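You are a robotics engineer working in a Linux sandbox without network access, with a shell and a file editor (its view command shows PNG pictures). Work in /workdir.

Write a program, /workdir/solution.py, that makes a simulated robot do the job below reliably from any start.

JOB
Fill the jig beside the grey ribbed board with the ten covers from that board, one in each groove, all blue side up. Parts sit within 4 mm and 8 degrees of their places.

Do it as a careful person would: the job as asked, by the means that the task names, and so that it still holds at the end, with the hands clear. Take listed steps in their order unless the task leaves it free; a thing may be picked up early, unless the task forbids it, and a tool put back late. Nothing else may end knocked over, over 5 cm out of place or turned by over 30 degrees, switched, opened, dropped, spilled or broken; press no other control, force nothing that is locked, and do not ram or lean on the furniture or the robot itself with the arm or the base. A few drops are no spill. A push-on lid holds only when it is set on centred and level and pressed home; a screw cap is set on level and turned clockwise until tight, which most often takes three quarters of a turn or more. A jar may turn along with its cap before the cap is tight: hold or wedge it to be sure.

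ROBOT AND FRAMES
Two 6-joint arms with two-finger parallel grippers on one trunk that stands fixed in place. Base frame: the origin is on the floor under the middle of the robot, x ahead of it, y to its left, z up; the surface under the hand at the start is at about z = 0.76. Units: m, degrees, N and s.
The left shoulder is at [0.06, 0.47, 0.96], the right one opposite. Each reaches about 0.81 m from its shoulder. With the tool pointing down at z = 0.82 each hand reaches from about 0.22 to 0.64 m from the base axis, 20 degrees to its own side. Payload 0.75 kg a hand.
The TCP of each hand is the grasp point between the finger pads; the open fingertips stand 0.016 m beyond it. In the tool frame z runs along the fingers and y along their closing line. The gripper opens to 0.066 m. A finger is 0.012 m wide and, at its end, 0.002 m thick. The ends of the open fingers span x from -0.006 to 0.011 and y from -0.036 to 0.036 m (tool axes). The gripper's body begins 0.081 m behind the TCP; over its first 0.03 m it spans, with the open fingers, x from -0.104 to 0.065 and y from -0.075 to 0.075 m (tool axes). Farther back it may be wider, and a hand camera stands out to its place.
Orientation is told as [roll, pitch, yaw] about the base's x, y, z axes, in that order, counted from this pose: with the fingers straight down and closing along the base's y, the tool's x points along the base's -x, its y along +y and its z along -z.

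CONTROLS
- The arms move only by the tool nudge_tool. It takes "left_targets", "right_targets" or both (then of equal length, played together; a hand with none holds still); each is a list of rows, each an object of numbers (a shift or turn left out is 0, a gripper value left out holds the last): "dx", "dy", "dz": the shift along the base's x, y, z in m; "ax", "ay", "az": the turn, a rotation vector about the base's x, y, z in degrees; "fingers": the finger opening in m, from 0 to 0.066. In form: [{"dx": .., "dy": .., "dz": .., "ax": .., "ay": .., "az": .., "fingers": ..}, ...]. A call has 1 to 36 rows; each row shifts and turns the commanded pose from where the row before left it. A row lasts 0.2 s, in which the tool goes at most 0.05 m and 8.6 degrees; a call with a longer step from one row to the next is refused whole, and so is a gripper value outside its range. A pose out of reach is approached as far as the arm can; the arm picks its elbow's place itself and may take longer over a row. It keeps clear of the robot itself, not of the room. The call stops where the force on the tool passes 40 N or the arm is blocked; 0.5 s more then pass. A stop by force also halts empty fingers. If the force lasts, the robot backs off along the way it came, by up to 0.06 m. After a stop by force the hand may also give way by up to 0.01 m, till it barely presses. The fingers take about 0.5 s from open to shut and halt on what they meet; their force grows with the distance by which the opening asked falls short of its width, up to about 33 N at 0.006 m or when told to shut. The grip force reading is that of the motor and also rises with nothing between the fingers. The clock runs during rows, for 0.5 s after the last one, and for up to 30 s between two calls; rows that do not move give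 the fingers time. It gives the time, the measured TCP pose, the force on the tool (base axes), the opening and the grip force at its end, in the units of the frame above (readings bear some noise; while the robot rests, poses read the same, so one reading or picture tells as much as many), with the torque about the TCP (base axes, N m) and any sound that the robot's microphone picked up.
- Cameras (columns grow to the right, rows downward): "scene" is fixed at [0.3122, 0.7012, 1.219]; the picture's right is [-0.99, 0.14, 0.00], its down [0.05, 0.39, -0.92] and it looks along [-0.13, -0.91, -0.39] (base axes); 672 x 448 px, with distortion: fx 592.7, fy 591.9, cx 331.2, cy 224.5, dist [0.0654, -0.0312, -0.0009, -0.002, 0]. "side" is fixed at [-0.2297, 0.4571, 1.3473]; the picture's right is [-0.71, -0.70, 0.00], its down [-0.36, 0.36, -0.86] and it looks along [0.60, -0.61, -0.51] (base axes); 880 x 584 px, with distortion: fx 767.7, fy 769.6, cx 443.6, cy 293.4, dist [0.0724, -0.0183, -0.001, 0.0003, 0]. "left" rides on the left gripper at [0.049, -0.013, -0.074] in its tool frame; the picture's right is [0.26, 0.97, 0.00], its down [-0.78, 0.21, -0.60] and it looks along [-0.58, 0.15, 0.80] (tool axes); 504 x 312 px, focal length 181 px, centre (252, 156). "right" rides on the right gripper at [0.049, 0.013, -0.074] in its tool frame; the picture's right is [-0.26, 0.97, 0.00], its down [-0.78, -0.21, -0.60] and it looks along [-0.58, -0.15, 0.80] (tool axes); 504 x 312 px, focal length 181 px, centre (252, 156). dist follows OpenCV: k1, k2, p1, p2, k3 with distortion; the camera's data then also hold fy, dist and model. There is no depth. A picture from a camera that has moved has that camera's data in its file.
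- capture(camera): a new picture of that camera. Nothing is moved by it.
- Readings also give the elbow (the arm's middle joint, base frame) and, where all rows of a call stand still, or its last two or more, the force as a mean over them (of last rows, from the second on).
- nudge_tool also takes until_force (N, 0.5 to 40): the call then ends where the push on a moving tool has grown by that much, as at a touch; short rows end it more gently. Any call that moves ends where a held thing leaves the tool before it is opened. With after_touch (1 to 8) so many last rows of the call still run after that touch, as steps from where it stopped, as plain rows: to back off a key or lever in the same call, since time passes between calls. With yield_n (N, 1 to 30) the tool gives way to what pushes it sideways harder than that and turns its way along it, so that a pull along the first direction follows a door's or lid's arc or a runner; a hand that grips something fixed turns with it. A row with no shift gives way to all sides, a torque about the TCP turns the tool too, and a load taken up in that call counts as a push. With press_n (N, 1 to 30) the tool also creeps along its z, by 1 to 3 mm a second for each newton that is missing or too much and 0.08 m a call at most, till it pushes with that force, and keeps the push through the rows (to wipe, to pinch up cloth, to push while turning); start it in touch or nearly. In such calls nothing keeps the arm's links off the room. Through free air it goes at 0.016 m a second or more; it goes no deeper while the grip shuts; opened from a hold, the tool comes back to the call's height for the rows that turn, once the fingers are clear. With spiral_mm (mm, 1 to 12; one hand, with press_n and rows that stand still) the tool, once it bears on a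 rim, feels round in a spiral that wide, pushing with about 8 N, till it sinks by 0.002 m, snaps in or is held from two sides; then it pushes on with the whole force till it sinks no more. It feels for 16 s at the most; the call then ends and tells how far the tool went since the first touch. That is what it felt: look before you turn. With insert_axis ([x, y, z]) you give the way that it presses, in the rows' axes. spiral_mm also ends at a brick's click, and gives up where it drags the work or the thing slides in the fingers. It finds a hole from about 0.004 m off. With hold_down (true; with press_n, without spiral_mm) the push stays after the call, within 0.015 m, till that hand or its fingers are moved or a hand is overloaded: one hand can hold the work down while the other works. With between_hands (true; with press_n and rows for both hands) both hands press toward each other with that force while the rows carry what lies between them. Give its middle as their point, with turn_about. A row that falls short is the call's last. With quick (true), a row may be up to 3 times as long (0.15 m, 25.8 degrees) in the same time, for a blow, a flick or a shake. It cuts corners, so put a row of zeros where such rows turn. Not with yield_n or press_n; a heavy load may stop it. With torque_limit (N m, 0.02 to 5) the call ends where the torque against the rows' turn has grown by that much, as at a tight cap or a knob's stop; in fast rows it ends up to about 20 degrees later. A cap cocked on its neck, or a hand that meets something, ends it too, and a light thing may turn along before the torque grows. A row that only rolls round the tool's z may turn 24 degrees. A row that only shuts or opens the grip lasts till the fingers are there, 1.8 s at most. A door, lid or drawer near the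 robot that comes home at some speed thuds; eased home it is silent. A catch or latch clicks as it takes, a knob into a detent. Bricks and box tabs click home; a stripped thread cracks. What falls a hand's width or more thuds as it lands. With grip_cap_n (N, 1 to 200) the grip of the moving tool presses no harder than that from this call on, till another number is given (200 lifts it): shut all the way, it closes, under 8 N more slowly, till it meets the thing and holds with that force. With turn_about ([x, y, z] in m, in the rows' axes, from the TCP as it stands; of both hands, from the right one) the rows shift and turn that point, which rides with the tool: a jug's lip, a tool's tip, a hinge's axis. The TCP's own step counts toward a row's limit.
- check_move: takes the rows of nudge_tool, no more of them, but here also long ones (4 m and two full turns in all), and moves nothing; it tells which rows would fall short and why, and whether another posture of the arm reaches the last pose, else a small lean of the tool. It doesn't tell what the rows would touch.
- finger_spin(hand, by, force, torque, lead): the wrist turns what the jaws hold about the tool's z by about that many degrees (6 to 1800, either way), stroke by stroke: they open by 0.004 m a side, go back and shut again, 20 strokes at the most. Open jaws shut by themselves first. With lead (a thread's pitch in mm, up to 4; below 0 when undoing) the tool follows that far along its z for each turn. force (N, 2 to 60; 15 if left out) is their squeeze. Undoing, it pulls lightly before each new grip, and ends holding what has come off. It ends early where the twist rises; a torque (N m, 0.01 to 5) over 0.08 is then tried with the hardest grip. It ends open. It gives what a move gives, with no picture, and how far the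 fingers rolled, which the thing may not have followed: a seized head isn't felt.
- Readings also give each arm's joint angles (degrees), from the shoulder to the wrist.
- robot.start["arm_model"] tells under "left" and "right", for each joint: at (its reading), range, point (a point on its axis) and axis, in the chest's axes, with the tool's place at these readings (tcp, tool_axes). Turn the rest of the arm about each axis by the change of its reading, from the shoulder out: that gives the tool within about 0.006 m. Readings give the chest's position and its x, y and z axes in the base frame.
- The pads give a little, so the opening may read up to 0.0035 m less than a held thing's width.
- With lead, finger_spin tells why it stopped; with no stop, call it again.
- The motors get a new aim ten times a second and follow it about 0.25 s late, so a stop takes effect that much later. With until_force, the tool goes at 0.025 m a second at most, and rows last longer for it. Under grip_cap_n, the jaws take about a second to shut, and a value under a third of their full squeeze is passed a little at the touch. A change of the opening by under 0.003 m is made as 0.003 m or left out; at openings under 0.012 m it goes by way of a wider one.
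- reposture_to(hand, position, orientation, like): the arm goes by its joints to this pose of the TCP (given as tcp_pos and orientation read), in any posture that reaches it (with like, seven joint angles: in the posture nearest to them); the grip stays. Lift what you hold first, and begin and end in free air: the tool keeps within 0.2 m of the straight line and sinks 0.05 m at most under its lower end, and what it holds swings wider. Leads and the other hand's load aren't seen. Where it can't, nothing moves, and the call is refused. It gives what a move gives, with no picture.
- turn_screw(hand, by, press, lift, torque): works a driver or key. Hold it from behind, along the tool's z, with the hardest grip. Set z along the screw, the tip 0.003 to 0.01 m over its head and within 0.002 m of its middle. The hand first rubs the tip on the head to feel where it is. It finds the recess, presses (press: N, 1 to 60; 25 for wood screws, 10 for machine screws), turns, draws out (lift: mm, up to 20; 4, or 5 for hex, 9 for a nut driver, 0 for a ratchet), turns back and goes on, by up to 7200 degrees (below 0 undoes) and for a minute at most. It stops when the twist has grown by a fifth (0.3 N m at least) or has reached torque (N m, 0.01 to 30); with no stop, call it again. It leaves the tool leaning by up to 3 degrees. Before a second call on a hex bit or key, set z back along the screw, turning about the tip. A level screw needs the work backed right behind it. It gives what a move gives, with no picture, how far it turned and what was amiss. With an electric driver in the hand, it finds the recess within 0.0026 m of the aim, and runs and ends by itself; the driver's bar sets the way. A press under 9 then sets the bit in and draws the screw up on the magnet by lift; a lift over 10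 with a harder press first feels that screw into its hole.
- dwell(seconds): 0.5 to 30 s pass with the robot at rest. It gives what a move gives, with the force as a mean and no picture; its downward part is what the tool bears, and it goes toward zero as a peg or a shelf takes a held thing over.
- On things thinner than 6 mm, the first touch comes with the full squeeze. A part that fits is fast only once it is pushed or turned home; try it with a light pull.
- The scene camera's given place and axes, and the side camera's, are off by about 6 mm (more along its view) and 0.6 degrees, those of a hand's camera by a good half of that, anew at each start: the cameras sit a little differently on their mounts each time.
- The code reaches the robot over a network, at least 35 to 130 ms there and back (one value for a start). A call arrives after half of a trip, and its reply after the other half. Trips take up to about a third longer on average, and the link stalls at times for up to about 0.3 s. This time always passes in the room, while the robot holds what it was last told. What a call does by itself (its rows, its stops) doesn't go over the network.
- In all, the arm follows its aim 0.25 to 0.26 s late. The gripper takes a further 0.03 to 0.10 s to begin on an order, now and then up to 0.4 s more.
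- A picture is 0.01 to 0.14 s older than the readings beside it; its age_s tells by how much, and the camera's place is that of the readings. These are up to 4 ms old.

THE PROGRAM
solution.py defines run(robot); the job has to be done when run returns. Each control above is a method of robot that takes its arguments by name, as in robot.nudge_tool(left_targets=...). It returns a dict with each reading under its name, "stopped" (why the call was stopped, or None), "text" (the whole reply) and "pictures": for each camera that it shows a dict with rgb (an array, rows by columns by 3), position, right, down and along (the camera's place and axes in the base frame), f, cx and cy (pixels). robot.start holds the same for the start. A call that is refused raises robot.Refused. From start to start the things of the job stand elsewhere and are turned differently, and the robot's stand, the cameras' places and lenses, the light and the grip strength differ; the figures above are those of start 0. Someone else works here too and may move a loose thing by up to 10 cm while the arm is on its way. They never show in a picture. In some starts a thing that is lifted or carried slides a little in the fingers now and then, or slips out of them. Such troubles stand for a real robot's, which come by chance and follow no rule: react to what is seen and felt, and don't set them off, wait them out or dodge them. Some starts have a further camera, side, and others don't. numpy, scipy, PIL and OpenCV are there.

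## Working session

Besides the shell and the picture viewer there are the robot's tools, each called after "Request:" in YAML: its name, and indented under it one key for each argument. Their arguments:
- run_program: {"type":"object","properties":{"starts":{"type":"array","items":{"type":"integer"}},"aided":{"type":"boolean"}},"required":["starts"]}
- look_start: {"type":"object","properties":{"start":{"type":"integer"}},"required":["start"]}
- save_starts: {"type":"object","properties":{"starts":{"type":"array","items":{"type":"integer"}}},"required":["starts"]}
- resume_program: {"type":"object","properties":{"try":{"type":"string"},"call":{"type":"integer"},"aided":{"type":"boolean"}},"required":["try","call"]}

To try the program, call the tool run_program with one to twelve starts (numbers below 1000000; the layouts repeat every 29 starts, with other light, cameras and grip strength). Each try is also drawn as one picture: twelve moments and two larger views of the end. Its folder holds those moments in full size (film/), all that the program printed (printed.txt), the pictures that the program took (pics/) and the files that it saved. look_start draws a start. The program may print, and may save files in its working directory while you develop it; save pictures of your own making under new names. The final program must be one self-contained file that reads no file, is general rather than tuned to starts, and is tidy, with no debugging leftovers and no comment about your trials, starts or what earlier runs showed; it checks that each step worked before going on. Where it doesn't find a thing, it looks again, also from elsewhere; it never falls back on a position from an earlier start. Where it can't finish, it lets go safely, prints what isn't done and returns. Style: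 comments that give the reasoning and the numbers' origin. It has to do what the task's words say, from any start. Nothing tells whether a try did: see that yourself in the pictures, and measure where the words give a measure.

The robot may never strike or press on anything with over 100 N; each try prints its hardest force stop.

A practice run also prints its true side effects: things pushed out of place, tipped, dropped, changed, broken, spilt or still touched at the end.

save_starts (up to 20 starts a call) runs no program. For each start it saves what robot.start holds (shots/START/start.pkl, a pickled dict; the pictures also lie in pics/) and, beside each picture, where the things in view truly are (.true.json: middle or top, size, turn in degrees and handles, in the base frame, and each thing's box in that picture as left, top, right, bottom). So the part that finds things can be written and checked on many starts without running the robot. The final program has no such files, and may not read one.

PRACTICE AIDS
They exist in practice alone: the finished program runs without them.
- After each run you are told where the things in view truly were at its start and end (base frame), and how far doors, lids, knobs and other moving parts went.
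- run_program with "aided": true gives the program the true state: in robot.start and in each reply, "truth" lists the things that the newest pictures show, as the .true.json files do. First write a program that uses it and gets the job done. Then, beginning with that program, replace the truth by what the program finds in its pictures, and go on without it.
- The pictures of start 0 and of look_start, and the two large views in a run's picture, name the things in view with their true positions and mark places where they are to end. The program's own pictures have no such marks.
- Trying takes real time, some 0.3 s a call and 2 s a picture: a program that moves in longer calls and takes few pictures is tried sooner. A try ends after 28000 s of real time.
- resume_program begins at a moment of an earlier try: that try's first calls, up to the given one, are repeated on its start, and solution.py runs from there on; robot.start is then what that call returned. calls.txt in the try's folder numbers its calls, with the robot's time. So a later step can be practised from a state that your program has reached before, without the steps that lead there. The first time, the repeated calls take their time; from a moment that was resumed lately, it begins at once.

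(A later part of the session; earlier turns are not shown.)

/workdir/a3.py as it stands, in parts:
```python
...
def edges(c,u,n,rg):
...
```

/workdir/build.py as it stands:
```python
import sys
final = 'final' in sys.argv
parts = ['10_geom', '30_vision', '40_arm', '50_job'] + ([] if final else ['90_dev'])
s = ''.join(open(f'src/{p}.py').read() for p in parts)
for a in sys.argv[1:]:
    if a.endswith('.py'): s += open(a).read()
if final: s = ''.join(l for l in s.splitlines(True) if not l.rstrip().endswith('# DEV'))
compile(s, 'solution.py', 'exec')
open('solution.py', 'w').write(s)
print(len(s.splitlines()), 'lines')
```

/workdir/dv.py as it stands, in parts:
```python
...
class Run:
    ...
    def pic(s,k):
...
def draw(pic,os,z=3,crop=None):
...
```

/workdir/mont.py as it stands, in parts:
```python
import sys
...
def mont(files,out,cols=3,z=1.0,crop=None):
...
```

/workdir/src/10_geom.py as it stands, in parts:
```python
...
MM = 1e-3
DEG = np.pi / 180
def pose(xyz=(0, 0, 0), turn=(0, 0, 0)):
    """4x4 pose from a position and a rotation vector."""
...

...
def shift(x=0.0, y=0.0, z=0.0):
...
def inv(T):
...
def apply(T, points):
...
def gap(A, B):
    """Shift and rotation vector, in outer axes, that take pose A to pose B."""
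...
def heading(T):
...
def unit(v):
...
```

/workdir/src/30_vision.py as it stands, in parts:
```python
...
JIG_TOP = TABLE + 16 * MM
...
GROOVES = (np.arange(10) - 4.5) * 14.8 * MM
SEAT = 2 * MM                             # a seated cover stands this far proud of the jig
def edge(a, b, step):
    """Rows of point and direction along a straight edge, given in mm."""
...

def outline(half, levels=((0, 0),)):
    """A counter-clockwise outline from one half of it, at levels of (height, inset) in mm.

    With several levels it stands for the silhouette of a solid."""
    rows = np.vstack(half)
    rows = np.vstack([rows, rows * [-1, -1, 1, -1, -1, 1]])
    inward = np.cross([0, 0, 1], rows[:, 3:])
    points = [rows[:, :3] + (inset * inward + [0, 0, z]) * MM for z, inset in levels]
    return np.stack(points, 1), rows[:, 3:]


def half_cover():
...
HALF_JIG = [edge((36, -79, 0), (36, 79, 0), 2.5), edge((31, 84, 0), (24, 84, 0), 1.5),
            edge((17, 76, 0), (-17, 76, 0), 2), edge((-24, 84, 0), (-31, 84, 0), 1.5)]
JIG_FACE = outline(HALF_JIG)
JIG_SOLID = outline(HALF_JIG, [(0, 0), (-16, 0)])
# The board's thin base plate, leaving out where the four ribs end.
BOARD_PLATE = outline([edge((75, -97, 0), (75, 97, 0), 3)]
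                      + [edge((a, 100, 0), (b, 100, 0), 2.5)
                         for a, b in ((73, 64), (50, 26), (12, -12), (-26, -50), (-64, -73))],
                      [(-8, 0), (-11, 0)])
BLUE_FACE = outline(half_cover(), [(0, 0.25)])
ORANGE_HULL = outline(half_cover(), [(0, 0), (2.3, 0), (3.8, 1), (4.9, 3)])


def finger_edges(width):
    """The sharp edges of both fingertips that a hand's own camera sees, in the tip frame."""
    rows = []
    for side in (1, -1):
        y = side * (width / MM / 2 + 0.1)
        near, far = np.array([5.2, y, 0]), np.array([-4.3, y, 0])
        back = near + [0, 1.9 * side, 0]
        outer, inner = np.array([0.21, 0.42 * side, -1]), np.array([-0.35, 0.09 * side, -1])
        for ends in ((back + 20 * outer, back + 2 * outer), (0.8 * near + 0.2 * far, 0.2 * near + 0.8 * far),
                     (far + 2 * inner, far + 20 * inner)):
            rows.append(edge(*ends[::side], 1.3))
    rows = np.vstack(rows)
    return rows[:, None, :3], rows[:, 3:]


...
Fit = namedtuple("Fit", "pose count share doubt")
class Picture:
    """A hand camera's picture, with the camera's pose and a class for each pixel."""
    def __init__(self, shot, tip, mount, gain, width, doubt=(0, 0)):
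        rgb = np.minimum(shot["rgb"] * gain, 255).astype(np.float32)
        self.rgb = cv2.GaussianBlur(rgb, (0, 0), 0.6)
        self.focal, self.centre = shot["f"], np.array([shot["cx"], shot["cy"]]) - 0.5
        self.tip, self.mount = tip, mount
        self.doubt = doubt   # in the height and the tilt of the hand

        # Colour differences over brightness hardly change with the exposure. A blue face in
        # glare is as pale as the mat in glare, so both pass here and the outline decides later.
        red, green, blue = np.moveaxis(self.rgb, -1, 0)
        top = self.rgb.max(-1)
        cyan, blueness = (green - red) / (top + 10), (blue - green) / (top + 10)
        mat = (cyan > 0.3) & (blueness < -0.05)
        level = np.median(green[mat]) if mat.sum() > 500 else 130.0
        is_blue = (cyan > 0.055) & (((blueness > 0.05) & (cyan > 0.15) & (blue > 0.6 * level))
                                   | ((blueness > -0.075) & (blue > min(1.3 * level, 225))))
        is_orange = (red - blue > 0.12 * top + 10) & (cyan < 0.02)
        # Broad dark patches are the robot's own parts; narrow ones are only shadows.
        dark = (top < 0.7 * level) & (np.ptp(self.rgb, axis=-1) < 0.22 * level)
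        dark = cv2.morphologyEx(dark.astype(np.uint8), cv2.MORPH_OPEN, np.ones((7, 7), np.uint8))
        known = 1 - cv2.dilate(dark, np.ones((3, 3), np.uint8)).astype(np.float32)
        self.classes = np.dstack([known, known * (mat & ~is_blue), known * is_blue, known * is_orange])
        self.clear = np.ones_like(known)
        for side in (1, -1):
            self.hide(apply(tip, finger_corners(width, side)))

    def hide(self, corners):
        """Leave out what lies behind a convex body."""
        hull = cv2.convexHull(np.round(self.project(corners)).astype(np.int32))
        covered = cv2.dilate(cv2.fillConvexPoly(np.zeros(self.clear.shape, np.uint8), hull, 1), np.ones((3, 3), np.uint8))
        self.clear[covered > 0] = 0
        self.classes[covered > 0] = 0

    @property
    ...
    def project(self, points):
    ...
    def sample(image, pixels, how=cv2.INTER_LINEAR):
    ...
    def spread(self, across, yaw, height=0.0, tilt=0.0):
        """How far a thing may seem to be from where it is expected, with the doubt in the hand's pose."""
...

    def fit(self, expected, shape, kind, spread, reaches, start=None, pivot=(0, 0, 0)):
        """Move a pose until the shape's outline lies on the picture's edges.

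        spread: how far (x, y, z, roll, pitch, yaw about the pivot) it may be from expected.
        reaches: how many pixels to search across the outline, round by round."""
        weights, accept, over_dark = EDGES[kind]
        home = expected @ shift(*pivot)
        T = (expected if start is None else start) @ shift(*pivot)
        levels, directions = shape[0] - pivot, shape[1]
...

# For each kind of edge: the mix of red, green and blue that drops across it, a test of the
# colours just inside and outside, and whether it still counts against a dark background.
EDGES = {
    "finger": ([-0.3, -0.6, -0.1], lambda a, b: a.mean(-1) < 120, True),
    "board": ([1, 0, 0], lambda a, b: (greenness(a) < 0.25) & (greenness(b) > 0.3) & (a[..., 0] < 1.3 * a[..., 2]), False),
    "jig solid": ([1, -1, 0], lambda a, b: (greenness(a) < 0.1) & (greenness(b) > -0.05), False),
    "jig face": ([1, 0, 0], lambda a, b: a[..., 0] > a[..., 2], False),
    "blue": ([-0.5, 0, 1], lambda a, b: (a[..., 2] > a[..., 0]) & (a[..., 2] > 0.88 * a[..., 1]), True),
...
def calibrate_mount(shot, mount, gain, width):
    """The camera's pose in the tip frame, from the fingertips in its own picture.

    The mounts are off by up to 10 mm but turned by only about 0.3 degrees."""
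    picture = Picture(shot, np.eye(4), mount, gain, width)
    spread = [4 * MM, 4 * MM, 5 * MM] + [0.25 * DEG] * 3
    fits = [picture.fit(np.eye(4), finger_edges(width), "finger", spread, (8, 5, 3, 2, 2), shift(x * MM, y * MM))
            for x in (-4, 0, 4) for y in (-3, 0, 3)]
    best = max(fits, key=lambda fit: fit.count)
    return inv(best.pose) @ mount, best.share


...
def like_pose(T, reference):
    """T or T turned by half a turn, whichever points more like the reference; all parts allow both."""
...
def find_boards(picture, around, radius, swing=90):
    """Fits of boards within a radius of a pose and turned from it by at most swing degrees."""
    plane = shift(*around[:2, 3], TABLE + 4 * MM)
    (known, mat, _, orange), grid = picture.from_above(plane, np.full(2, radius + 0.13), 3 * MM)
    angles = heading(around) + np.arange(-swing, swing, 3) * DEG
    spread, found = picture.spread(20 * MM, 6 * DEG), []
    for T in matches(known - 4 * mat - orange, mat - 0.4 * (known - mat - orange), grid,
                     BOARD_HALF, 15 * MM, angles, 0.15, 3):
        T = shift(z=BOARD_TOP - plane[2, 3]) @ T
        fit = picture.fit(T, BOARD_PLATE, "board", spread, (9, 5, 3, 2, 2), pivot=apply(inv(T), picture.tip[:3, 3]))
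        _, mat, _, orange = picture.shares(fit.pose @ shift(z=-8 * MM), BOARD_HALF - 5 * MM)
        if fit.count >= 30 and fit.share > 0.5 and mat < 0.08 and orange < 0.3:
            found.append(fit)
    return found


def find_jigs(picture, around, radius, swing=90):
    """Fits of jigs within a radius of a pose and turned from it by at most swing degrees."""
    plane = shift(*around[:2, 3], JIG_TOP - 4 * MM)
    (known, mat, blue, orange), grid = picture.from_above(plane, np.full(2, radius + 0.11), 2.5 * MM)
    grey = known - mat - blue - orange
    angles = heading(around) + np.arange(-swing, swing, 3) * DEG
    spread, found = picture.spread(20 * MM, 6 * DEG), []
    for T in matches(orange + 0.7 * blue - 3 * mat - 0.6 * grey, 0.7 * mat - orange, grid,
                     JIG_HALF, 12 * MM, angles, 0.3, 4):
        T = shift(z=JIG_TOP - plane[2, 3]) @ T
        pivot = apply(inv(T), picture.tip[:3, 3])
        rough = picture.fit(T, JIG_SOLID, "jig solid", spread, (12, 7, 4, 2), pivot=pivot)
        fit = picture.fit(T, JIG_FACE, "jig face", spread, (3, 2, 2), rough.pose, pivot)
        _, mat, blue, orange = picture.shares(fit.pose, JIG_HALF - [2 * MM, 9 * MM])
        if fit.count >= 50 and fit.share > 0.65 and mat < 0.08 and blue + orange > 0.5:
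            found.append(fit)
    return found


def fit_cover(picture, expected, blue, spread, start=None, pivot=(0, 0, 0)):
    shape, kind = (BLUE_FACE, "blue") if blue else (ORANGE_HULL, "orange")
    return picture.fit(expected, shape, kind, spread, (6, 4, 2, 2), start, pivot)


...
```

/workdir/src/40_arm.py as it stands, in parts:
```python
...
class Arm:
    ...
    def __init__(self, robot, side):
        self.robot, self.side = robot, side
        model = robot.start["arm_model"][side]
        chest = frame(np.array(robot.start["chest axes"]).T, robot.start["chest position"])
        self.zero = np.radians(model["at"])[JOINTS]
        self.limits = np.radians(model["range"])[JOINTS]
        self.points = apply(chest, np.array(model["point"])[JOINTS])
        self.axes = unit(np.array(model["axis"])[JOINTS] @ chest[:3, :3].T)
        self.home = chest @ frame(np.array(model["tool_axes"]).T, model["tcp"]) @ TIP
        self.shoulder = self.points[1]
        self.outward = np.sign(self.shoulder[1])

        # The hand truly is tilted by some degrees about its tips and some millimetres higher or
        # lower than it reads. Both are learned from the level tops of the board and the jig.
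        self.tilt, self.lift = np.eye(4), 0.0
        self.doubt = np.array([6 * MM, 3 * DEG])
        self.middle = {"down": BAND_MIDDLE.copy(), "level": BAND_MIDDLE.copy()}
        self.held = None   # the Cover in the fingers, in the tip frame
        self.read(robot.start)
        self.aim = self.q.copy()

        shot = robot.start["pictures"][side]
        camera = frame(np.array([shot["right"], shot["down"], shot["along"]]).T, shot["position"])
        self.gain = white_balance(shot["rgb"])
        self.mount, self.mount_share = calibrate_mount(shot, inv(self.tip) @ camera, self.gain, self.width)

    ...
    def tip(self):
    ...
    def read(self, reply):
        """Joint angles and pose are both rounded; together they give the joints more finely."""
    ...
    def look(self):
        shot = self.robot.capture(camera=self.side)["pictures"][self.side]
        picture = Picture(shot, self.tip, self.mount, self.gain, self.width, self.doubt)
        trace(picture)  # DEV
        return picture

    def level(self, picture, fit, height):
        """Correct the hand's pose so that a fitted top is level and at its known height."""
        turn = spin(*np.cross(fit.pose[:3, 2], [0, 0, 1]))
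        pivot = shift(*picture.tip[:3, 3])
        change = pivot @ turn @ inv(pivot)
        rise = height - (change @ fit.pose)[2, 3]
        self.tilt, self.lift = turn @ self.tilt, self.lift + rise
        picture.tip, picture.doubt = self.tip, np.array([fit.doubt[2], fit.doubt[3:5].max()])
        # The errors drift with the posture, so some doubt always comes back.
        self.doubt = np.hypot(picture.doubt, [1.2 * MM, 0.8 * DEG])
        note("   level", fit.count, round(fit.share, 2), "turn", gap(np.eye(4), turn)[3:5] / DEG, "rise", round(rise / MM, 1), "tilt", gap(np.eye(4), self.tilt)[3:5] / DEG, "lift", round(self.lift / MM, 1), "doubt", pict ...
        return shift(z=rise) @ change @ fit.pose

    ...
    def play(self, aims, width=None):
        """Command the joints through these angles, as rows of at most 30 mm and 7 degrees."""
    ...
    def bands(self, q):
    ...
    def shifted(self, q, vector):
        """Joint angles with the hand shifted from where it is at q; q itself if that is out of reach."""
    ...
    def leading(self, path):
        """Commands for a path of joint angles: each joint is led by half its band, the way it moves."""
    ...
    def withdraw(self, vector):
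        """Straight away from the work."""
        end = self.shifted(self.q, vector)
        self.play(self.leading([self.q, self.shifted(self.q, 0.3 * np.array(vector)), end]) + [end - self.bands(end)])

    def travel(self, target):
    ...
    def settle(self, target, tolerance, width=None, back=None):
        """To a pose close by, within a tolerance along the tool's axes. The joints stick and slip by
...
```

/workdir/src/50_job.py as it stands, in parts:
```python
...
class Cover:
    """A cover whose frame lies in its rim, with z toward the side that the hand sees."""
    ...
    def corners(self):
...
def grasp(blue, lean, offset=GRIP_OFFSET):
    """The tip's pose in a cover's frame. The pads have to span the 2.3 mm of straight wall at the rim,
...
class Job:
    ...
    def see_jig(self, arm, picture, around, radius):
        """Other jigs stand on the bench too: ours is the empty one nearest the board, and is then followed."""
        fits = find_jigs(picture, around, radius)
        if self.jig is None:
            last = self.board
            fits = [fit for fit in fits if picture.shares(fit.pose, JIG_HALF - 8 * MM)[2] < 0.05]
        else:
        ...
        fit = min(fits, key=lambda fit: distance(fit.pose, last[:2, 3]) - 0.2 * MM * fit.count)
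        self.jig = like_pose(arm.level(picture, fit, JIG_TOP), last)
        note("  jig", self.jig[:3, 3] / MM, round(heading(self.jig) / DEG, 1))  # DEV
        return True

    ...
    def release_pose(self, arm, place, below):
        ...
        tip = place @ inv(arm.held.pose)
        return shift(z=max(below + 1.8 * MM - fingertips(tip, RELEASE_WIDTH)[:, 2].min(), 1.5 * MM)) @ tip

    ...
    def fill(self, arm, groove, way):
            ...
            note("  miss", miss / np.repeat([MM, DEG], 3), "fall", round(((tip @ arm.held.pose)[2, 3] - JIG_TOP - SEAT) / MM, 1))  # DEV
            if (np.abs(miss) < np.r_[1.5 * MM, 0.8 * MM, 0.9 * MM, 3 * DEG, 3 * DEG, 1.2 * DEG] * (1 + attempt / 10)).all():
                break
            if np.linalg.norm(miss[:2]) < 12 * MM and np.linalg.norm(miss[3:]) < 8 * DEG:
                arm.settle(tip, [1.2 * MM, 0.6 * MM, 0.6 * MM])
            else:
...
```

```bash
cd /workdir && cat > th.py <<'EOF'
"""th.py RUN a b: the held cover's truth next to the readings"""
from dv import *
R=Run(sys.argv[1]);last=dict(R.st)
for i,(n,kw,r) in enumerate(R.log):
    last.update({k:v for k,v in r.items() if k.startswith(('left_','right_'))})
    if not int(sys.argv[2])<=i+1<=int(sys.argv[3]): continue
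    side='left' if 'left_targets' in kw or 'left' in (kw.get('hand'),kw.get('camera')) else 'right'
    tcp=np.array(last[side+'_tcp_pos']);C=[t for t in r.get('truth') or [] if 'moulded' in t['name']]
    t=min(C,key=lambda t:np.linalg.norm(t['centre']-tcp),default=None)
    rows=kw.get(side+'_targets',[])
    print(i+1,n[:7],side[0],len(rows),rows[0].get('fingers','') if rows else '',r.get('t'),tcp*1e3,last[side+'_orientation'],last[side+'_width'],last[side+'_gripper_force'],t and (np.array(t['centre'])*1e3-tcp*1e3,t['yaw'],t['tilt']),(r.get('stopped') or '')[:60])
EOF
python3 th.py 014_start0 11 38; python3 th.py 014_start3 240 263;  grep . runs/014_start3/printed.txt | grep -v "band" | sed -n '/^.24[0-9]/,/^.263/p' | cut -c1-150 | head -50
```

```text
11 nudge_t r 13 0.024 29.7 [258.2  57.  788.3] [0.1, -3.5, 84.4] 0.0242 0.0 (array([ -4.2,  -6. , -15.3]), -96.0, 0) 
12 nudge_t r 3 0.0 31.1 [257.2  57.3 788.2] [0.3, -3.6, 84.3] 0.0118 32.8 (array([ -4.2,  -6.3, -14.2]), -97.0, 1) 
13 nudge_t r 4  32.5 [255.8  53.9 802.3] [0.7, -2.6, 84.4] 0.0118 32.9 (array([ -3.8,  -5.9, -14.3]), -97.0, 1) 
14 capture r 0  None [255.8  53.9 802.3] [0.7, -2.6, 84.4] 0.0118 32.9 (array([ -3.8,  -5.9, -14.3]), -97.0, 1) 
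15 nudge_t r 23  38.0 [283.5 -96.4 822.3] [0.1, -4.4, 85.0] 0.0118 33.1 (array([ -2.5,  -6.6, -15.3]), -96.0, 2) 
16 capture r 0  None [283.5 -96.4 822.3] [0.1, -4.4, 85.0] 0.0118 33.1 (array([ -2.5,  -6.6, -15.3]), -96.0, 2) 
17 nudge_t r 12  41.4 [286.8 -94.1 796.2] [0.4, -5.1, 85.4] 0.0119 32.6 (array([ -2.8,  -5.9, -15.2]), -95.0, 2) 
18 nudge_t r 13  44.6 [285.9 -94.  796.4] [0.5, -5.1, 85.3] 0.0119 33.3 (array([ -2.9,  -6. , -15.4]), -95.0, 2) 
19 capture r 0  None [285.9 -94.  796.4] [0.5, -5.1, 85.3] 0.0119 33.3 (array([ -2.9,  -6. , -15.4]), -95.0, 2) 
20 nudge_t r 13  48.1 [285.3 -93.5 795.6] [0.1, -4.4, 85.1] 0.0118 33.1 (array([ -3.3,  -6.5, -15.6]), -96.0, 3) 
21 capture r 0  None [285.3 -93.5 795.6] [0.1, -4.4, 85.1] 0.0118 33.1 (array([ -3.3,  -6.5, -15.6]), -96.0, 3) 
22 nudge_t r 13  51.7 [286.2 -94.6 794.2] [-0.1, -3.5, 85.3] 0.0118 33.1 (array([ -3.2,  -6.4, -15.2]), -95.0, 3) 
23 capture r 0  None [286.2 -94.6 794.2] [-0.1, -3.5, 85.3] 0.0118 33.1 (array([ -3.2,  -6.4, -15.2]), -95.0, 3) 
24 nudge_t r 3 0.0155 53.3 [286.1 -94.7 794.1] [-0.2, -3.4, 85.3] 0.0158 0.1 (array([ -3.1,  -6.3, -18.1]), -96.0, 0) 
25 nudge_t r 4  54.7 [284.7 -96.6 813.7] [0.3, -2.8, 85.3] 0.0158 0.0 (array([ -1.7,  -4.4, -37.7]), -96.0, 0) 
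26 capture r 0  None [284.7 -96.6 813.7] [0.3, -2.8, 85.3] 0.0158 0.0 (array([ -1.7,  -4.4, -37.7]), -96.0, 0) 
27 nudge_t r 36 0.024 63.0 [326.6  27.7 836.5] [-0.2, 6.0, -95.0] 0.0238 0.1 (array([  3.4,   6.3, -63.5]), -96.0, 0) 
28 nudge_t r 11  65.8 [331.1  17.7 810.5] [-0.3, 4.3, -95.0] 0.0238 0.0 (array([ -1.1,  16.3, -37.5]), -96.0, 0) 
29 capture r 0  None [331.1  17.7 810.5] [-0.3, 4.3, -95.0] 0.0238 0.0 (array([ -1.1,  16.3, -37.5]), -96.0, 0) 
30 nudge_t r 13 0.024 69.3 [331.5  16.6 788.1] [-0.3, 4.5, -95.4] 0.0238 0.0 (array([ -1.5,  17.4, -15.1]), -96.0, 0) 
31 nudge_t r 3 0.0 70.7 [331.3  16.3 788.1] [-0.3, 4.3, -95.4] 0.0118 32.6 (array([ -0.3,  16.7, -14.1]), -96.0, 5) 
32 nudge_t r 4  72.2 [328.7  12.8 801.7] [-0.9, 3.3, -95.3] 0.0118 33.2 (array([ -0.7,  17.2, -14.7]), -96.0, 4) 
33 capture r 0  None [328.7  12.8 801.7] [-0.9, 3.3, -95.3] 0.0118 33.2 (array([ -0.7,  16.2, -14.7]), -96.0, 4) 
34 nudge_t r 22  77.4 [ 298.7 -119.6  822.1] [-0.4, 4.7, -95.3] 0.0118 32.6 (array([  0.3,  16.6, -15.1]), -96.0, 5) 
35 capture r 0  None [ 298.7 -119.6  822.1] [-0.4, 4.7, -95.3] 0.0118 32.6 (array([ -0.7,  16.6, -15.1]), -96.0, 5) 
36 nudge_t r 13  78.9 [ 298.7 -114.8  826.3] [-0.1, 6.3, -95.3] 0.0 25.3 (array([  0.3,  12.8, -49.3]), -96.0, 166) stopped in row 2 (right hand): the held thing left the tool;
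37 repostu r 0  79.8 [ 298.2 -114.9  826.2] [-0.3, 6.3, -95.4] 0.0 25.6 (array([  0.8,  12.9, -49.2]), -96.0, 166) 
38 nudge_t r 3 0.0155 81.2 [ 297.9 -114.5  826.4] [-0.4, 6.4, -95.5] 0.0159 0.0 (array([  1.1,  12.5, -49.4]), -96.0, 166) 
240 nudge_t r 4  582.4 [278.8 -74.4 797.7] [-0.3, -1.4, -90.0] 0.016 0.1 (array([  1.2,  14.4, -35.7]), -88.0, 0) 
241 nudge_t r 16 0.024 586.2 [280.1 -71.4 803.2] [-0.3, 1.3, -90.0] 0.0239 0.1 (array([ -0.1,  11.4, -41.2]), -88.0, 0) 
242 capture r 0  None [280.1 -71.4 803.2] [-0.3, 1.3, -90.0] 0.0239 0.1 (array([ -0.1,  11.4, -41.2]), -88.0, 0) 
243 nudge_t r 13 0.024 589.8 [280.8 -71.8 779.9] [-0.1, 1.6, -90.2] 0.0239 0.0 (array([ -0.8,  11.8, -17.9]), -88.0, 0) 
244 nudge_t r 13 0.024 593.3 [280.1 -70.8 780. ] [-0.4, 1.5, -90.3] 0.0239 0.1 (array([ -0.1,  10.8, -18. ]), -88.0, 0) 
245 nudge_t r 3 0.0 594.7 [279.6 -70.7 779.9] [-0.5, 1.6, -90.2] 0.0118 32.4 (array([  0.4,  10.7, -16.9]), -88.0, 7) 
246 nudge_t r 4  596.1 [278.1 -73.4 797.6] [-0.8, 1.0, -90.2] 0.0118 33.0 (array([  0.9,  10.4, -16.6]), -88.0, 7) 
247 capture r 0  None [278.1 -73.4 797.6] [-0.8, 1.0, -90.2] 0.0118 33.0 (array([  0.9,  10.4, -16.6]), -88.0, 7) 
248 nudge_t r 23  601.5 [ 433.  -195.5  821.4] [-0.5, 1.6, -97.9] 0.0118 33.3 (array([  2. ,  10.5, -16.4]), -96.0, 7) 
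249 capture r 0  None [ 433.  -195.5  821.4] [-0.5, 1.6, -97.9] 0.0118 33.3 (array([  2. ,  10.5, -16.4]), -96.0, 7) 
250 nudge_t r 13  605.1 [ 433.3 -196.   795.6] [-0.6, 3.8, -97.5] 0.0118 33.0 (array([  0.7,  12. , -16.6]), -95.0, 7) 
251 nudge_t r 13  608.3 [ 433.9 -195.6  797.3] [-0.4, 4.0, -97.4] 0.0118 33.1 (array([  1.1,  11.6, -16.3]), -95.0, 8) 
252 capture r 0  None [ 433.9 -195.6  797.3] [-0.4, 4.0, -97.4] 0.0118 33.1 (array([  1.1,  11.6, -16.3]), -95.0, 8) 
253 nudge_t r 13  611.9 [ 434.2 -196.6  795.3] [-0.6, 1.6, -97.8] 0.0118 33.1 (array([  1.8,  10.6, -16.3]), -96.0, 7) 
254 nudge_t r 13  615.1 [ 433.6 -196.3  796.3] [-0.7, 1.8, -97.9] 0.0118 33.0 (array([  1.4,  11.3, -16.3]), -96.0, 7) 
255 capture r 0  None [ 433.6 -196.3  796.3] [-0.7, 1.8, -97.9] 0.0118 33.0 (array([  1.4,  11.3, -16.3]), -96.0, 7) 
256 nudge_t r 13  618.7 [ 434.6 -196.1  794.7] [-0.9, 0.7, -97.6] 0.0118 33.6 (array([  1.4,  11.1, -16.7]), -96.0, 7) 
257 nudge_t r 13  621.9 [ 433.4 -195.5  793.8] [-1.2, 0.9, -97.7] 0.0118 33.0 (array([  1.6,  10.5, -16.8]), -96.0, 7) 
258 nudge_t r 13  625.2 [ 434.6 -195.   795.8] [-0.9, 1.0, -97.6] 0.0118 33.1 (array([  1.4,  11. , -16.8]), -96.0, 7) 
259 nudge_t r 13  628.4 [ 434.6 -195.6  794.4] [-0.8, 0.9, -97.6] 0.0118 33.7 (array([  1.4,  10.6, -16.4]), -96.0, 7) 
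260 capture r 0  None [ 434.6 -195.6  794.4] [-0.8, 0.9, -97.6] 0.0118 33.7 (array([  1.4,  10.6, -16.4]), -96.0, 7) 
261 nudge_t r 3 0.0155 630.0 [ 434.6 -195.7  794.4] [-0.9, 0.9, -97.6] 0.0157 0.0 (array([  0.4,  10.7, -18.4]), -95.0, 0) 
262 nudge_t r 4  631.4 [ 432.7 -197.4  811.7] [-1.4, 0.1, -97.5] 0.0157 0.2 (array([  2.3,  12.4, -35.7]), -95.0, 0) 
263 capture r 0  None [ 432.7 -197.4  811.7] [-1.4, 0.1, -97.5] 0.0157 0.2 (array([  2.3,  12.4, -35.7]), -95.0, 0) 
[240] choose right True [280. -60. 765.] -90 lean 0 effort 6
[242]   picture 72 right
[242]     cover True [279.1 -58.7 765.5] -90 58 1.0
[242]   away [ 0.9 -0.5 -1.3 -0.2 -0.1  0.2]
[243]    settle 0 [-0.7  1.7 -0.3]
[244]    settle 1 [ 0.3  0.9 -0.5]
[245]   shut 0.0118 [ 0.4  0.4 -0.4]
[247]   picture 73 right
[247]    held [ 0.3 -0.   0.1  0.1 -0.1  0.3] tip in cover [ 8.3 -0.  -2.4] 33 0.97 [0.2 0.2 0.8 1.  1.4 0.4]
[247] fill right 0 1
[249]   picture 74 right
[249]    held [ 0.5  0.  -1.   0.1 -2.6  0. ] tip in cover [ 8.1 -0.  -1.7] 23 0.68 [0.2 0.2 0.8 1.  2.  0.5]
[249]    level 123 0.84 turn [-0.  0.] rise 0.0 tilt [-1.4 -0.2] lift -0.8 doubt [0.9 0.3]
[249]   jig [ 369.  -175.1  776. ] 82.6
[249]   miss [-0.6  0.5 24.3  0.   2.4 -0.4] fall 3.7
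[250]    settle 0 [-0.4 -0.3  1. ]
[251]    settle 1 [ 0.2  0.2 -0.7]
[252]   picture 75 right
[252]    held [ 0.1  0.1  0.2  0.  -0.3  0.2] tip in cover [ 8.5 -0.1 -2.5] 34 1.0 [0.2 0.2 0.8 1.  1.5 0.4]
[252]    level 87 0.8 turn [-0.1 -0.3] rise 0.7 tilt [-1.5 -0.5] lift -0.2 doubt [1.1 0.4]
[252]   jig [ 369.5 -175.4  776. ] 82.5
[252]   miss [ 1.1  0.2  1.9 -0.3 -2.2  0.4] fall 4.4
[253]    settle 0 [-0.7  0.4  0.6]
[254]    settle 1 [-0.4 -0.4 -0.4]
[255]   picture 76 right
[255]    held [ 0.1  0.1  0.4 -0.   0.7  0.1] tip in cover [ 8.5 -0.1 -2.6] 34 1.0 [0.2 0.2 0.8 1.  1.4 0.4]
[255]    level 78 0.74 turn [-0.  -0.2] rise 0.9 tilt [-1.5 -0.7] lift 0.7 doubt [1.2 0.5]
[255]   jig [ 369.3 -175.3  776. ] 82.5
[255]   miss [-0.4  0.2  1.5 -0.2 -1.  -0.2] fall 4.5
[256]    settle 0 [-0.3  0.7  0.4]
[257]    settle 1 [ 0.1 -0.7  1.3]
[258]    settle 2 [ 0.7  0.5 -0.7]
[259]    settle 3 [0.2 0.7 0.8]
[260]   picture 77 right
[260]    held [ 0.1  0.   0.1  0.  -0.3  0.2] tip in cover [ 8.4 -0.  -2.4] 34 1.0 [0.2 0.2 0.8 1.  1.4 0.4]
[260]    level 77 0.75 turn [ 0.2 -0.2] rise 0.6 tilt [-1.4 -0.9] lift 1.3 doubt [1.3 0.9]
[260]   jig [ 369.5 -175.5  776. ] 82.5
[260]   miss [ 0.3 -0.4 -0.2 -0.3  0.8  0.1] fall 4.3
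[263]   picture 78 right
```

```bash
cd /workdir && cat > d2.py <<'EOF'
from dv import *
ims=[]
R=Run('014_start3');p=R.pic(77);J=pose((0.3695,-0.1755,JIG_TOP),(0,0,82.5*DEG))
p.hide(apply(p.tip,Cover(inv(grasp(True,0)),True).corners()))
f=find_jigs(p,J,0.04);print([(x.count,x.share) for x in f]);x=p.fit(f[0].pose,JIG_FACE,'jig face',p.spread(.02,.1),(3,2,2));ims.append(draw(p,[p.debug],3,(0,0,504,170)))
R=Run('014_start0');p=R.pic(13);ims.append(draw(p,[],3,(0,0,504,170)))
mont(ims,'v/a.png',1)
EOF
python3 d2.py
```

```text
[(78, np.float64(0.7572815533980582))]
```

View /workdir/v/a.png

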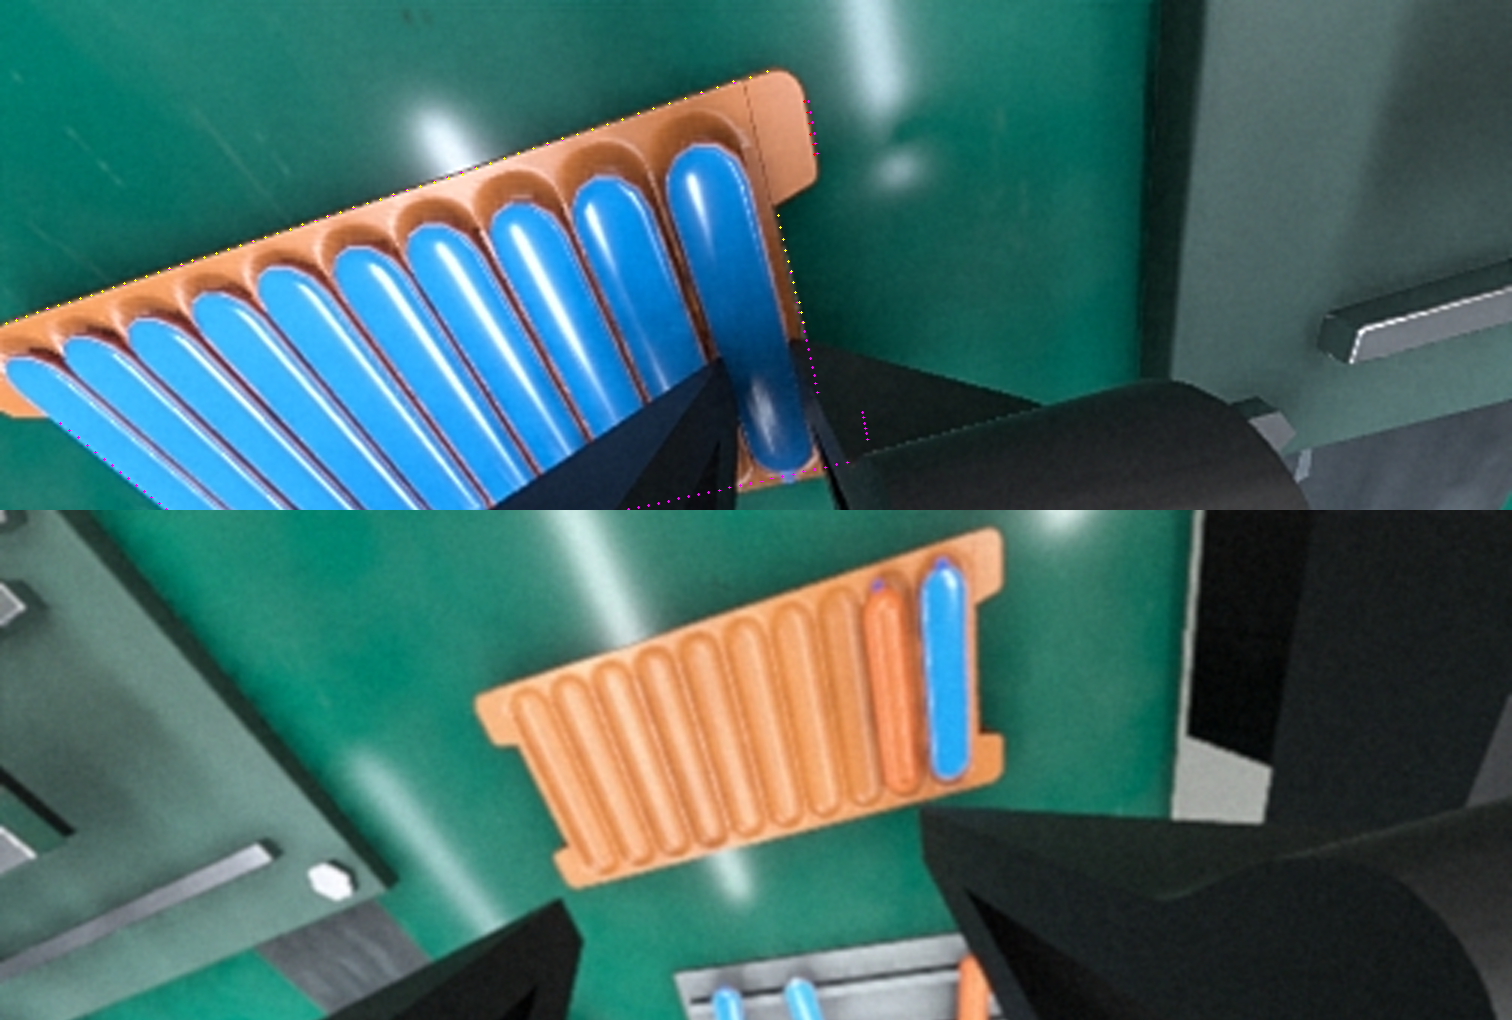

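```bash
cd /workdir && python3 - <<'EOF'
p='src/30_vision.py'; s=open(p).read()
a=s.index("    def fit(self, expected"); b=s.index("# For each kind of edge")
s=s[:a]+'''    def edges(self, T, shape, reach):
        """Search across an outline at pose T, so many pixels each way, for the picture's edges.

        Gives its points for which one is found, their normals, the edges' pixels, and how many are in view."""
        weights, accept, over_dark = EDGES[shape.kind]
        mask = np.ones_like(self.clear) if shape.kind == "finger" else self.clear if over_dark else self.known
        index = np.arange(len(shape.points))
        pixels = self.project(apply(T, shape.points))
        along = unit(self.project(apply(T, shape.points[:, 0] + 1e-4 * shape.directions)) - pixels[:, 0])
        normals = np.c_[-along[:, 1], along[:, 0]]
        outermost = np.einsum("nkd,nd->nk", pixels, normals).argmax(1)
        points, pixels = shape.points[index, outermost], pixels[index, outermost]

        steps = np.arange(-reach - 2, reach + 2.1, 0.5)
        across = pixels[:, None] + normals[:, None] * steps[:, None]
        colours, free = self.sample(self.rgb, across, cv2.INTER_CUBIC), self.sample(mask, across) > 0.99
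        drop = (colours[:, 3:-5] - colours[:, 5:-3]) @ weights
        free = free[:, :-8] & free[:, 8:]
        allowed = free & accept(colours[:, 1:-7], colours[:, 7:-1])
        steps = steps[4:-4]
        best = np.argmax(drop * allowed * (1 - 0.4 * (steps / reach) ** 2), 1)
        peak = best.clip(1, len(steps) - 2)
        before, at, after = (drop[index, peak + k] for k in (-1, 0, 1))
        offset = steps[peak] + (0.25 * (before - after) / np.minimum(before - 2 * at + after, -1e-6)).clip(-0.5, 0.5)
        found = (best == peak) & allowed[index, peak] & (at > 7)
        in_view = free[:, len(steps) // 2] | found
        self.us = getattr(self, "us", []) + [pixels]  # DEV
        return points[found], normals[found], (pixels + normals * offset[:, None])[found], in_view

    def fit(self, expected, shapes, spread, reaches, start=None, pivot=(0, 0, 0)):
        """Move a pose until the shapes' outlines lie on the picture's edges.

        spread: how far (x, y, z, roll, pitch, yaw about the pivot) it may be from expected.
        reaches: how many pixels to search across the outlines, round by round."""
        to_pivot = shift(*pivot)
        home, T = expected @ to_pivot, (expected if start is None else start) @ to_pivot
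        stiffness = 1 / np.r_[spread, 0.25] ** 2
        swell = 0.0   # blur and overexposure move all edges outward by the same part of a pixel
        for reach in reaches:
            self.us = []  # DEV
            found = [self.edges(T @ inv(to_pivot), shape, reach) for shape in shapes]
            points, normals, targets, in_view = (np.concatenate(column) for column in zip(*found))
            points, scale = points - pivot, max(0.12 * reach, 0.3)
            for _ in range(4):
                C = inv(self.camera) @ T
                X = apply(C, points)
                depth = np.maximum(X[:, 2:], MM)
                miss = np.sum((X[:, :2] / depth * self.focal + self.centre - targets) * normals, 1) + swell
                slope = np.c_[normals, -np.sum(normals * X[:, :2] / depth, 1)] * self.focal / depth @ C[:3, :3]
                J = np.c_[slope, np.cross(points, slope), np.ones(len(miss))]
                weight = 0.25 / (scale ** 2 + miss ** 2)   # Cauchy; neighbours err alike, hence 0.25
                away = np.r_[gap(np.eye(4), inv(home) @ T), swell]
                covariance = inv(J.T @ (J * weight[:, None]) + np.diag(stiffness))
                step = -covariance @ (J.T @ (weight * miss) + stiffness * away)
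                T, swell = T @ pose(step[:3], step[3:6]), swell + step[6]
        self.debug = dict(u=np.vstack(self.us), tgt=targets, r=miss, grow=swell, sd=np.sqrt(np.diag(covariance)))  # DEV
        fitting = int((np.abs(miss) < 0.7).sum())
        return Fit(T @ inv(to_pivot), fitting, fitting / max(in_view.sum(), 1), np.sqrt(np.diag(covariance))[:6])


'''+s[b:]
s=s.replace('''def outline(half, levels=((0, 0),)):''','''# kind: a key of EDGES; points: for each place on the outline, one point per level.
Shape = namedtuple("Shape", "kind points directions")


def outline(kind, half, levels=((0, 0),)):''')
s=s.replace("    return np.stack(points, 1), rows[:, 3:]","    return Shape(kind, np.stack(points, 1), rows[:, 3:])")
s=s.replace("outline(HALF_JIG)",'outline("jig face", HALF_JIG)').replace("outline(HALF_JIG, [",'outline("jig solid", HALF_JIG, [')
s=s.replace("BOARD_PLATE = outline([edge",'BOARD_PLATE = outline("board", [edge').replace("outline(half_cover(), [(0, 0.25)])",'outline("blue", half_cover(), [(0, 0.25)])').replace("ORANGE_HULL = outline(half",'ORANGE_HULL = outline("orange", half')
s=s.replace("    return rows[:, None, :3], rows[:, 3:]",'    return Shape("finger", rows[:, None, :3], rows[:, 3:])')
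s=s.replace('''def finger_edges(width):''','''def seated_sides(groove):
    """The long sides of a seated cover, in the jig's frame; its place along the groove isn't fixed."""
    sides = outline("blue", [edge((-20, -6.3, 0), (20, -6.3, 0), 6)])
    return sides._replace(points=sides.points + [0, GROOVES[groove], SEAT])


def finger_edges(width):''')
s=s.replace('''        known = 1 - cv2.dilate(dark''','''        self.known = known = 1 - cv2.dilate(dark''')
s=s.replace('''        self.clear[covered > 0] = 0
        self.classes[covered > 0] = 0
''','''        for image in (self.clear, self.known, self.classes):
            image[covered > 0] = 0
''')
s=s.replace('finger_edges(width), "finger", spread','[finger_edges(width)], spread')
s=s.replace('BOARD_PLATE, "board", spread','[BOARD_PLATE], spread').replace('JIG_SOLID, "jig solid", spread','[JIG_SOLID], spread').replace('JIG_FACE, "jig face", spread','[JIG_FACE], spread')
s=s.replace('''    shape, kind = (BLUE_FACE, "blue") if blue else (ORANGE_HULL, "orange")
    return picture.fit(expected, shape, kind, spread, (6, 4, 2, 2), start, pivot)
''','''    return picture.fit(expected, [BLUE_FACE if blue else ORANGE_HULL], spread, (6, 4, 2, 2), start, pivot)
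''')
s=s.replace('''def fit_cover(''','''def refit_jig(picture, T, seated):
    """From close by little of the jig's outline is in view, but the seated covers then give the scale."""
    level = pose((*T[:2, 3], JIG_TOP), (0, 0, heading(T)))
    return picture.fit(level, [JIG_FACE, *map(seated_sides, seated)], picture.spread(20 * MM, 6 * DEG), (3, 2, 2),
                       T, apply(inv(level), picture.tip[:3, 3]))


def fit_cover(''')
open(p,'w').write(s)

p='src/40_arm.py'; s=open(p).read()
s=s.replace('''        end = self.shifted(self.q, vector)
        self.play(self.leading([self.q, self.shifted(self.q, 0.3 * np.array(vector)), end]) + [end - self.bands(end)])
''','''        commands = self.leading([self.q] + [self.shifted(self.q, s * np.array(vector)) for s in (0.3, 1)])
        self.play(commands + commands[-1:])
''')
s=s.replace('''        self.doubt = np.array([6 * MM, 3 * DEG])
''','''        self.doubt, self.levelled_at = np.array([6 * MM, 3 * DEG]), np.eye(4)
''')
s=s.replace('''        picture = Picture(shot, self.tip, self.mount, self.gain, self.width, self.doubt)
''','''        # The errors drift with the posture, so doubt comes back as the hand moves on.
        moved = min(np.linalg.norm(gap(self.levelled_at, self.tip) / np.repeat([0.15, 60 * DEG], 3)), 1)
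        doubt = np.hypot(self.doubt, moved * np.array([1.2 * MM, 0.8 * DEG]))
        picture = Picture(shot, self.tip, self.mount, self.gain, self.width, doubt)
''')
s=s.replace('''        picture.tip, picture.doubt = self.tip, np.array([fit.doubt[2], fit.doubt[3:5].max()])
        # The errors drift with the posture, so some doubt always comes back.
        self.doubt = np.hypot(picture.doubt, [1.2 * MM, 0.8 * DEG])
''','''        self.doubt = picture.doubt = np.array([fit.doubt[2], fit.doubt[3:5].max()])
        self.levelled_at = picture.tip = self.tip
''')
open(p,'w').write(s)

p='src/50_job.py'; s=open(p).read()
s=s.replace('''        self.jig = like_pose(arm.level(picture, fit, JIG_TOP), last)
''','''        fit = refit_jig(picture, like_pose(fit.pose, last), np.flatnonzero(self.filled))
        self.jig = arm.level(picture, fit, JIG_TOP)
''')
s=s.replace("np.r_[1.5 * MM, 0.8 * MM, 0.9 * MM, 3 * DEG, 3 * DEG, 1.2 * DEG]","np.r_[2.2 * MM, 1.2 * MM, 1.0 * MM, 4 * DEG, 4 * DEG, 1.5 * DEG]")
s=s.replace("arm.settle(tip, [1.2 * MM, 0.6 * MM, 0.6 * MM])","arm.settle(tip, [1.7 * MM, 0.9 * MM, 0.7 * MM])")
s=s.replace("below + 1.8 * MM - fingertips","below + 2 * MM - fingertips")
open(p,'w').write(s)
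EOF
cat > d3.py <<'EOF'
from dv import *
R=Run('014_start3');J=pose((0.3695,-0.1755,JIG_TOP),(0,0,82.5*DEG))
for k in (74,75,76,77,78):
    p=R.pic(k);p.doubt=np.array([1.5*MM,.9*DEG])
    if k<78:p.hide(apply(p.tip,Cover(inv(grasp(True,0)),True).corners()))
    f=find_jigs(p,J,0.04)[0];g=refit_jig(p,like_pose(f.pose,J),range(1,10))
    n=R.log[R.caps[k-1]-1][2] if 0 else None
    for x in (f,g): print(k,x.count,round(x.share,2),'tip above jig',apply(inv(x.pose),p.tip[:3,3])/MM,x.doubt/U)
EOF
python3 d3.py; python3 build.py
```

```text
74 123 0.84 tip above jig [ -8.57 -65.98  28.63] [0.21 0.22 0.93 0.33 0.28 0.05]
74 245 0.88 tip above jig [ -8.58 -65.94  29.23] [0.13 0.09 0.29 0.12 0.21 0.05]
75 86 0.79 tip above jig [ -7.48 -66.28   5.39] [0.13 0.18 1.12 0.43 0.31 0.05]
75 193 0.83 tip above jig [ -7.41 -66.49   5.29] [0.07 0.09 0.24 0.1  0.19 0.05]
76 78 0.74 tip above jig [ -8.99 -66.34   5.07] [0.11 0.17 1.11 0.44 0.39 0.04]
76 191 0.83 tip above jig [ -8.94 -66.57   4.44] [0.06 0.09 0.24 0.1  0.2  0.04]
77 78 0.76 tip above jig [ -8.15 -66.75   3.43] [0.11 0.16 1.24 0.47 0.85 0.05]
77 193 0.86 tip above jig [ -8.12 -67.55   2.69] [0.06 0.11 0.26 0.11 0.2  0.04]
78 127 0.85 tip above jig [-10.83 -65.92  19.47] [0.17 0.16 0.52 0.17 0.27 0.04]
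78 231 0.8 tip above jig [-10.88 -65.81  20.06] [0.1  0.09 0.26 0.11 0.19 0.04]
1270 lines
```

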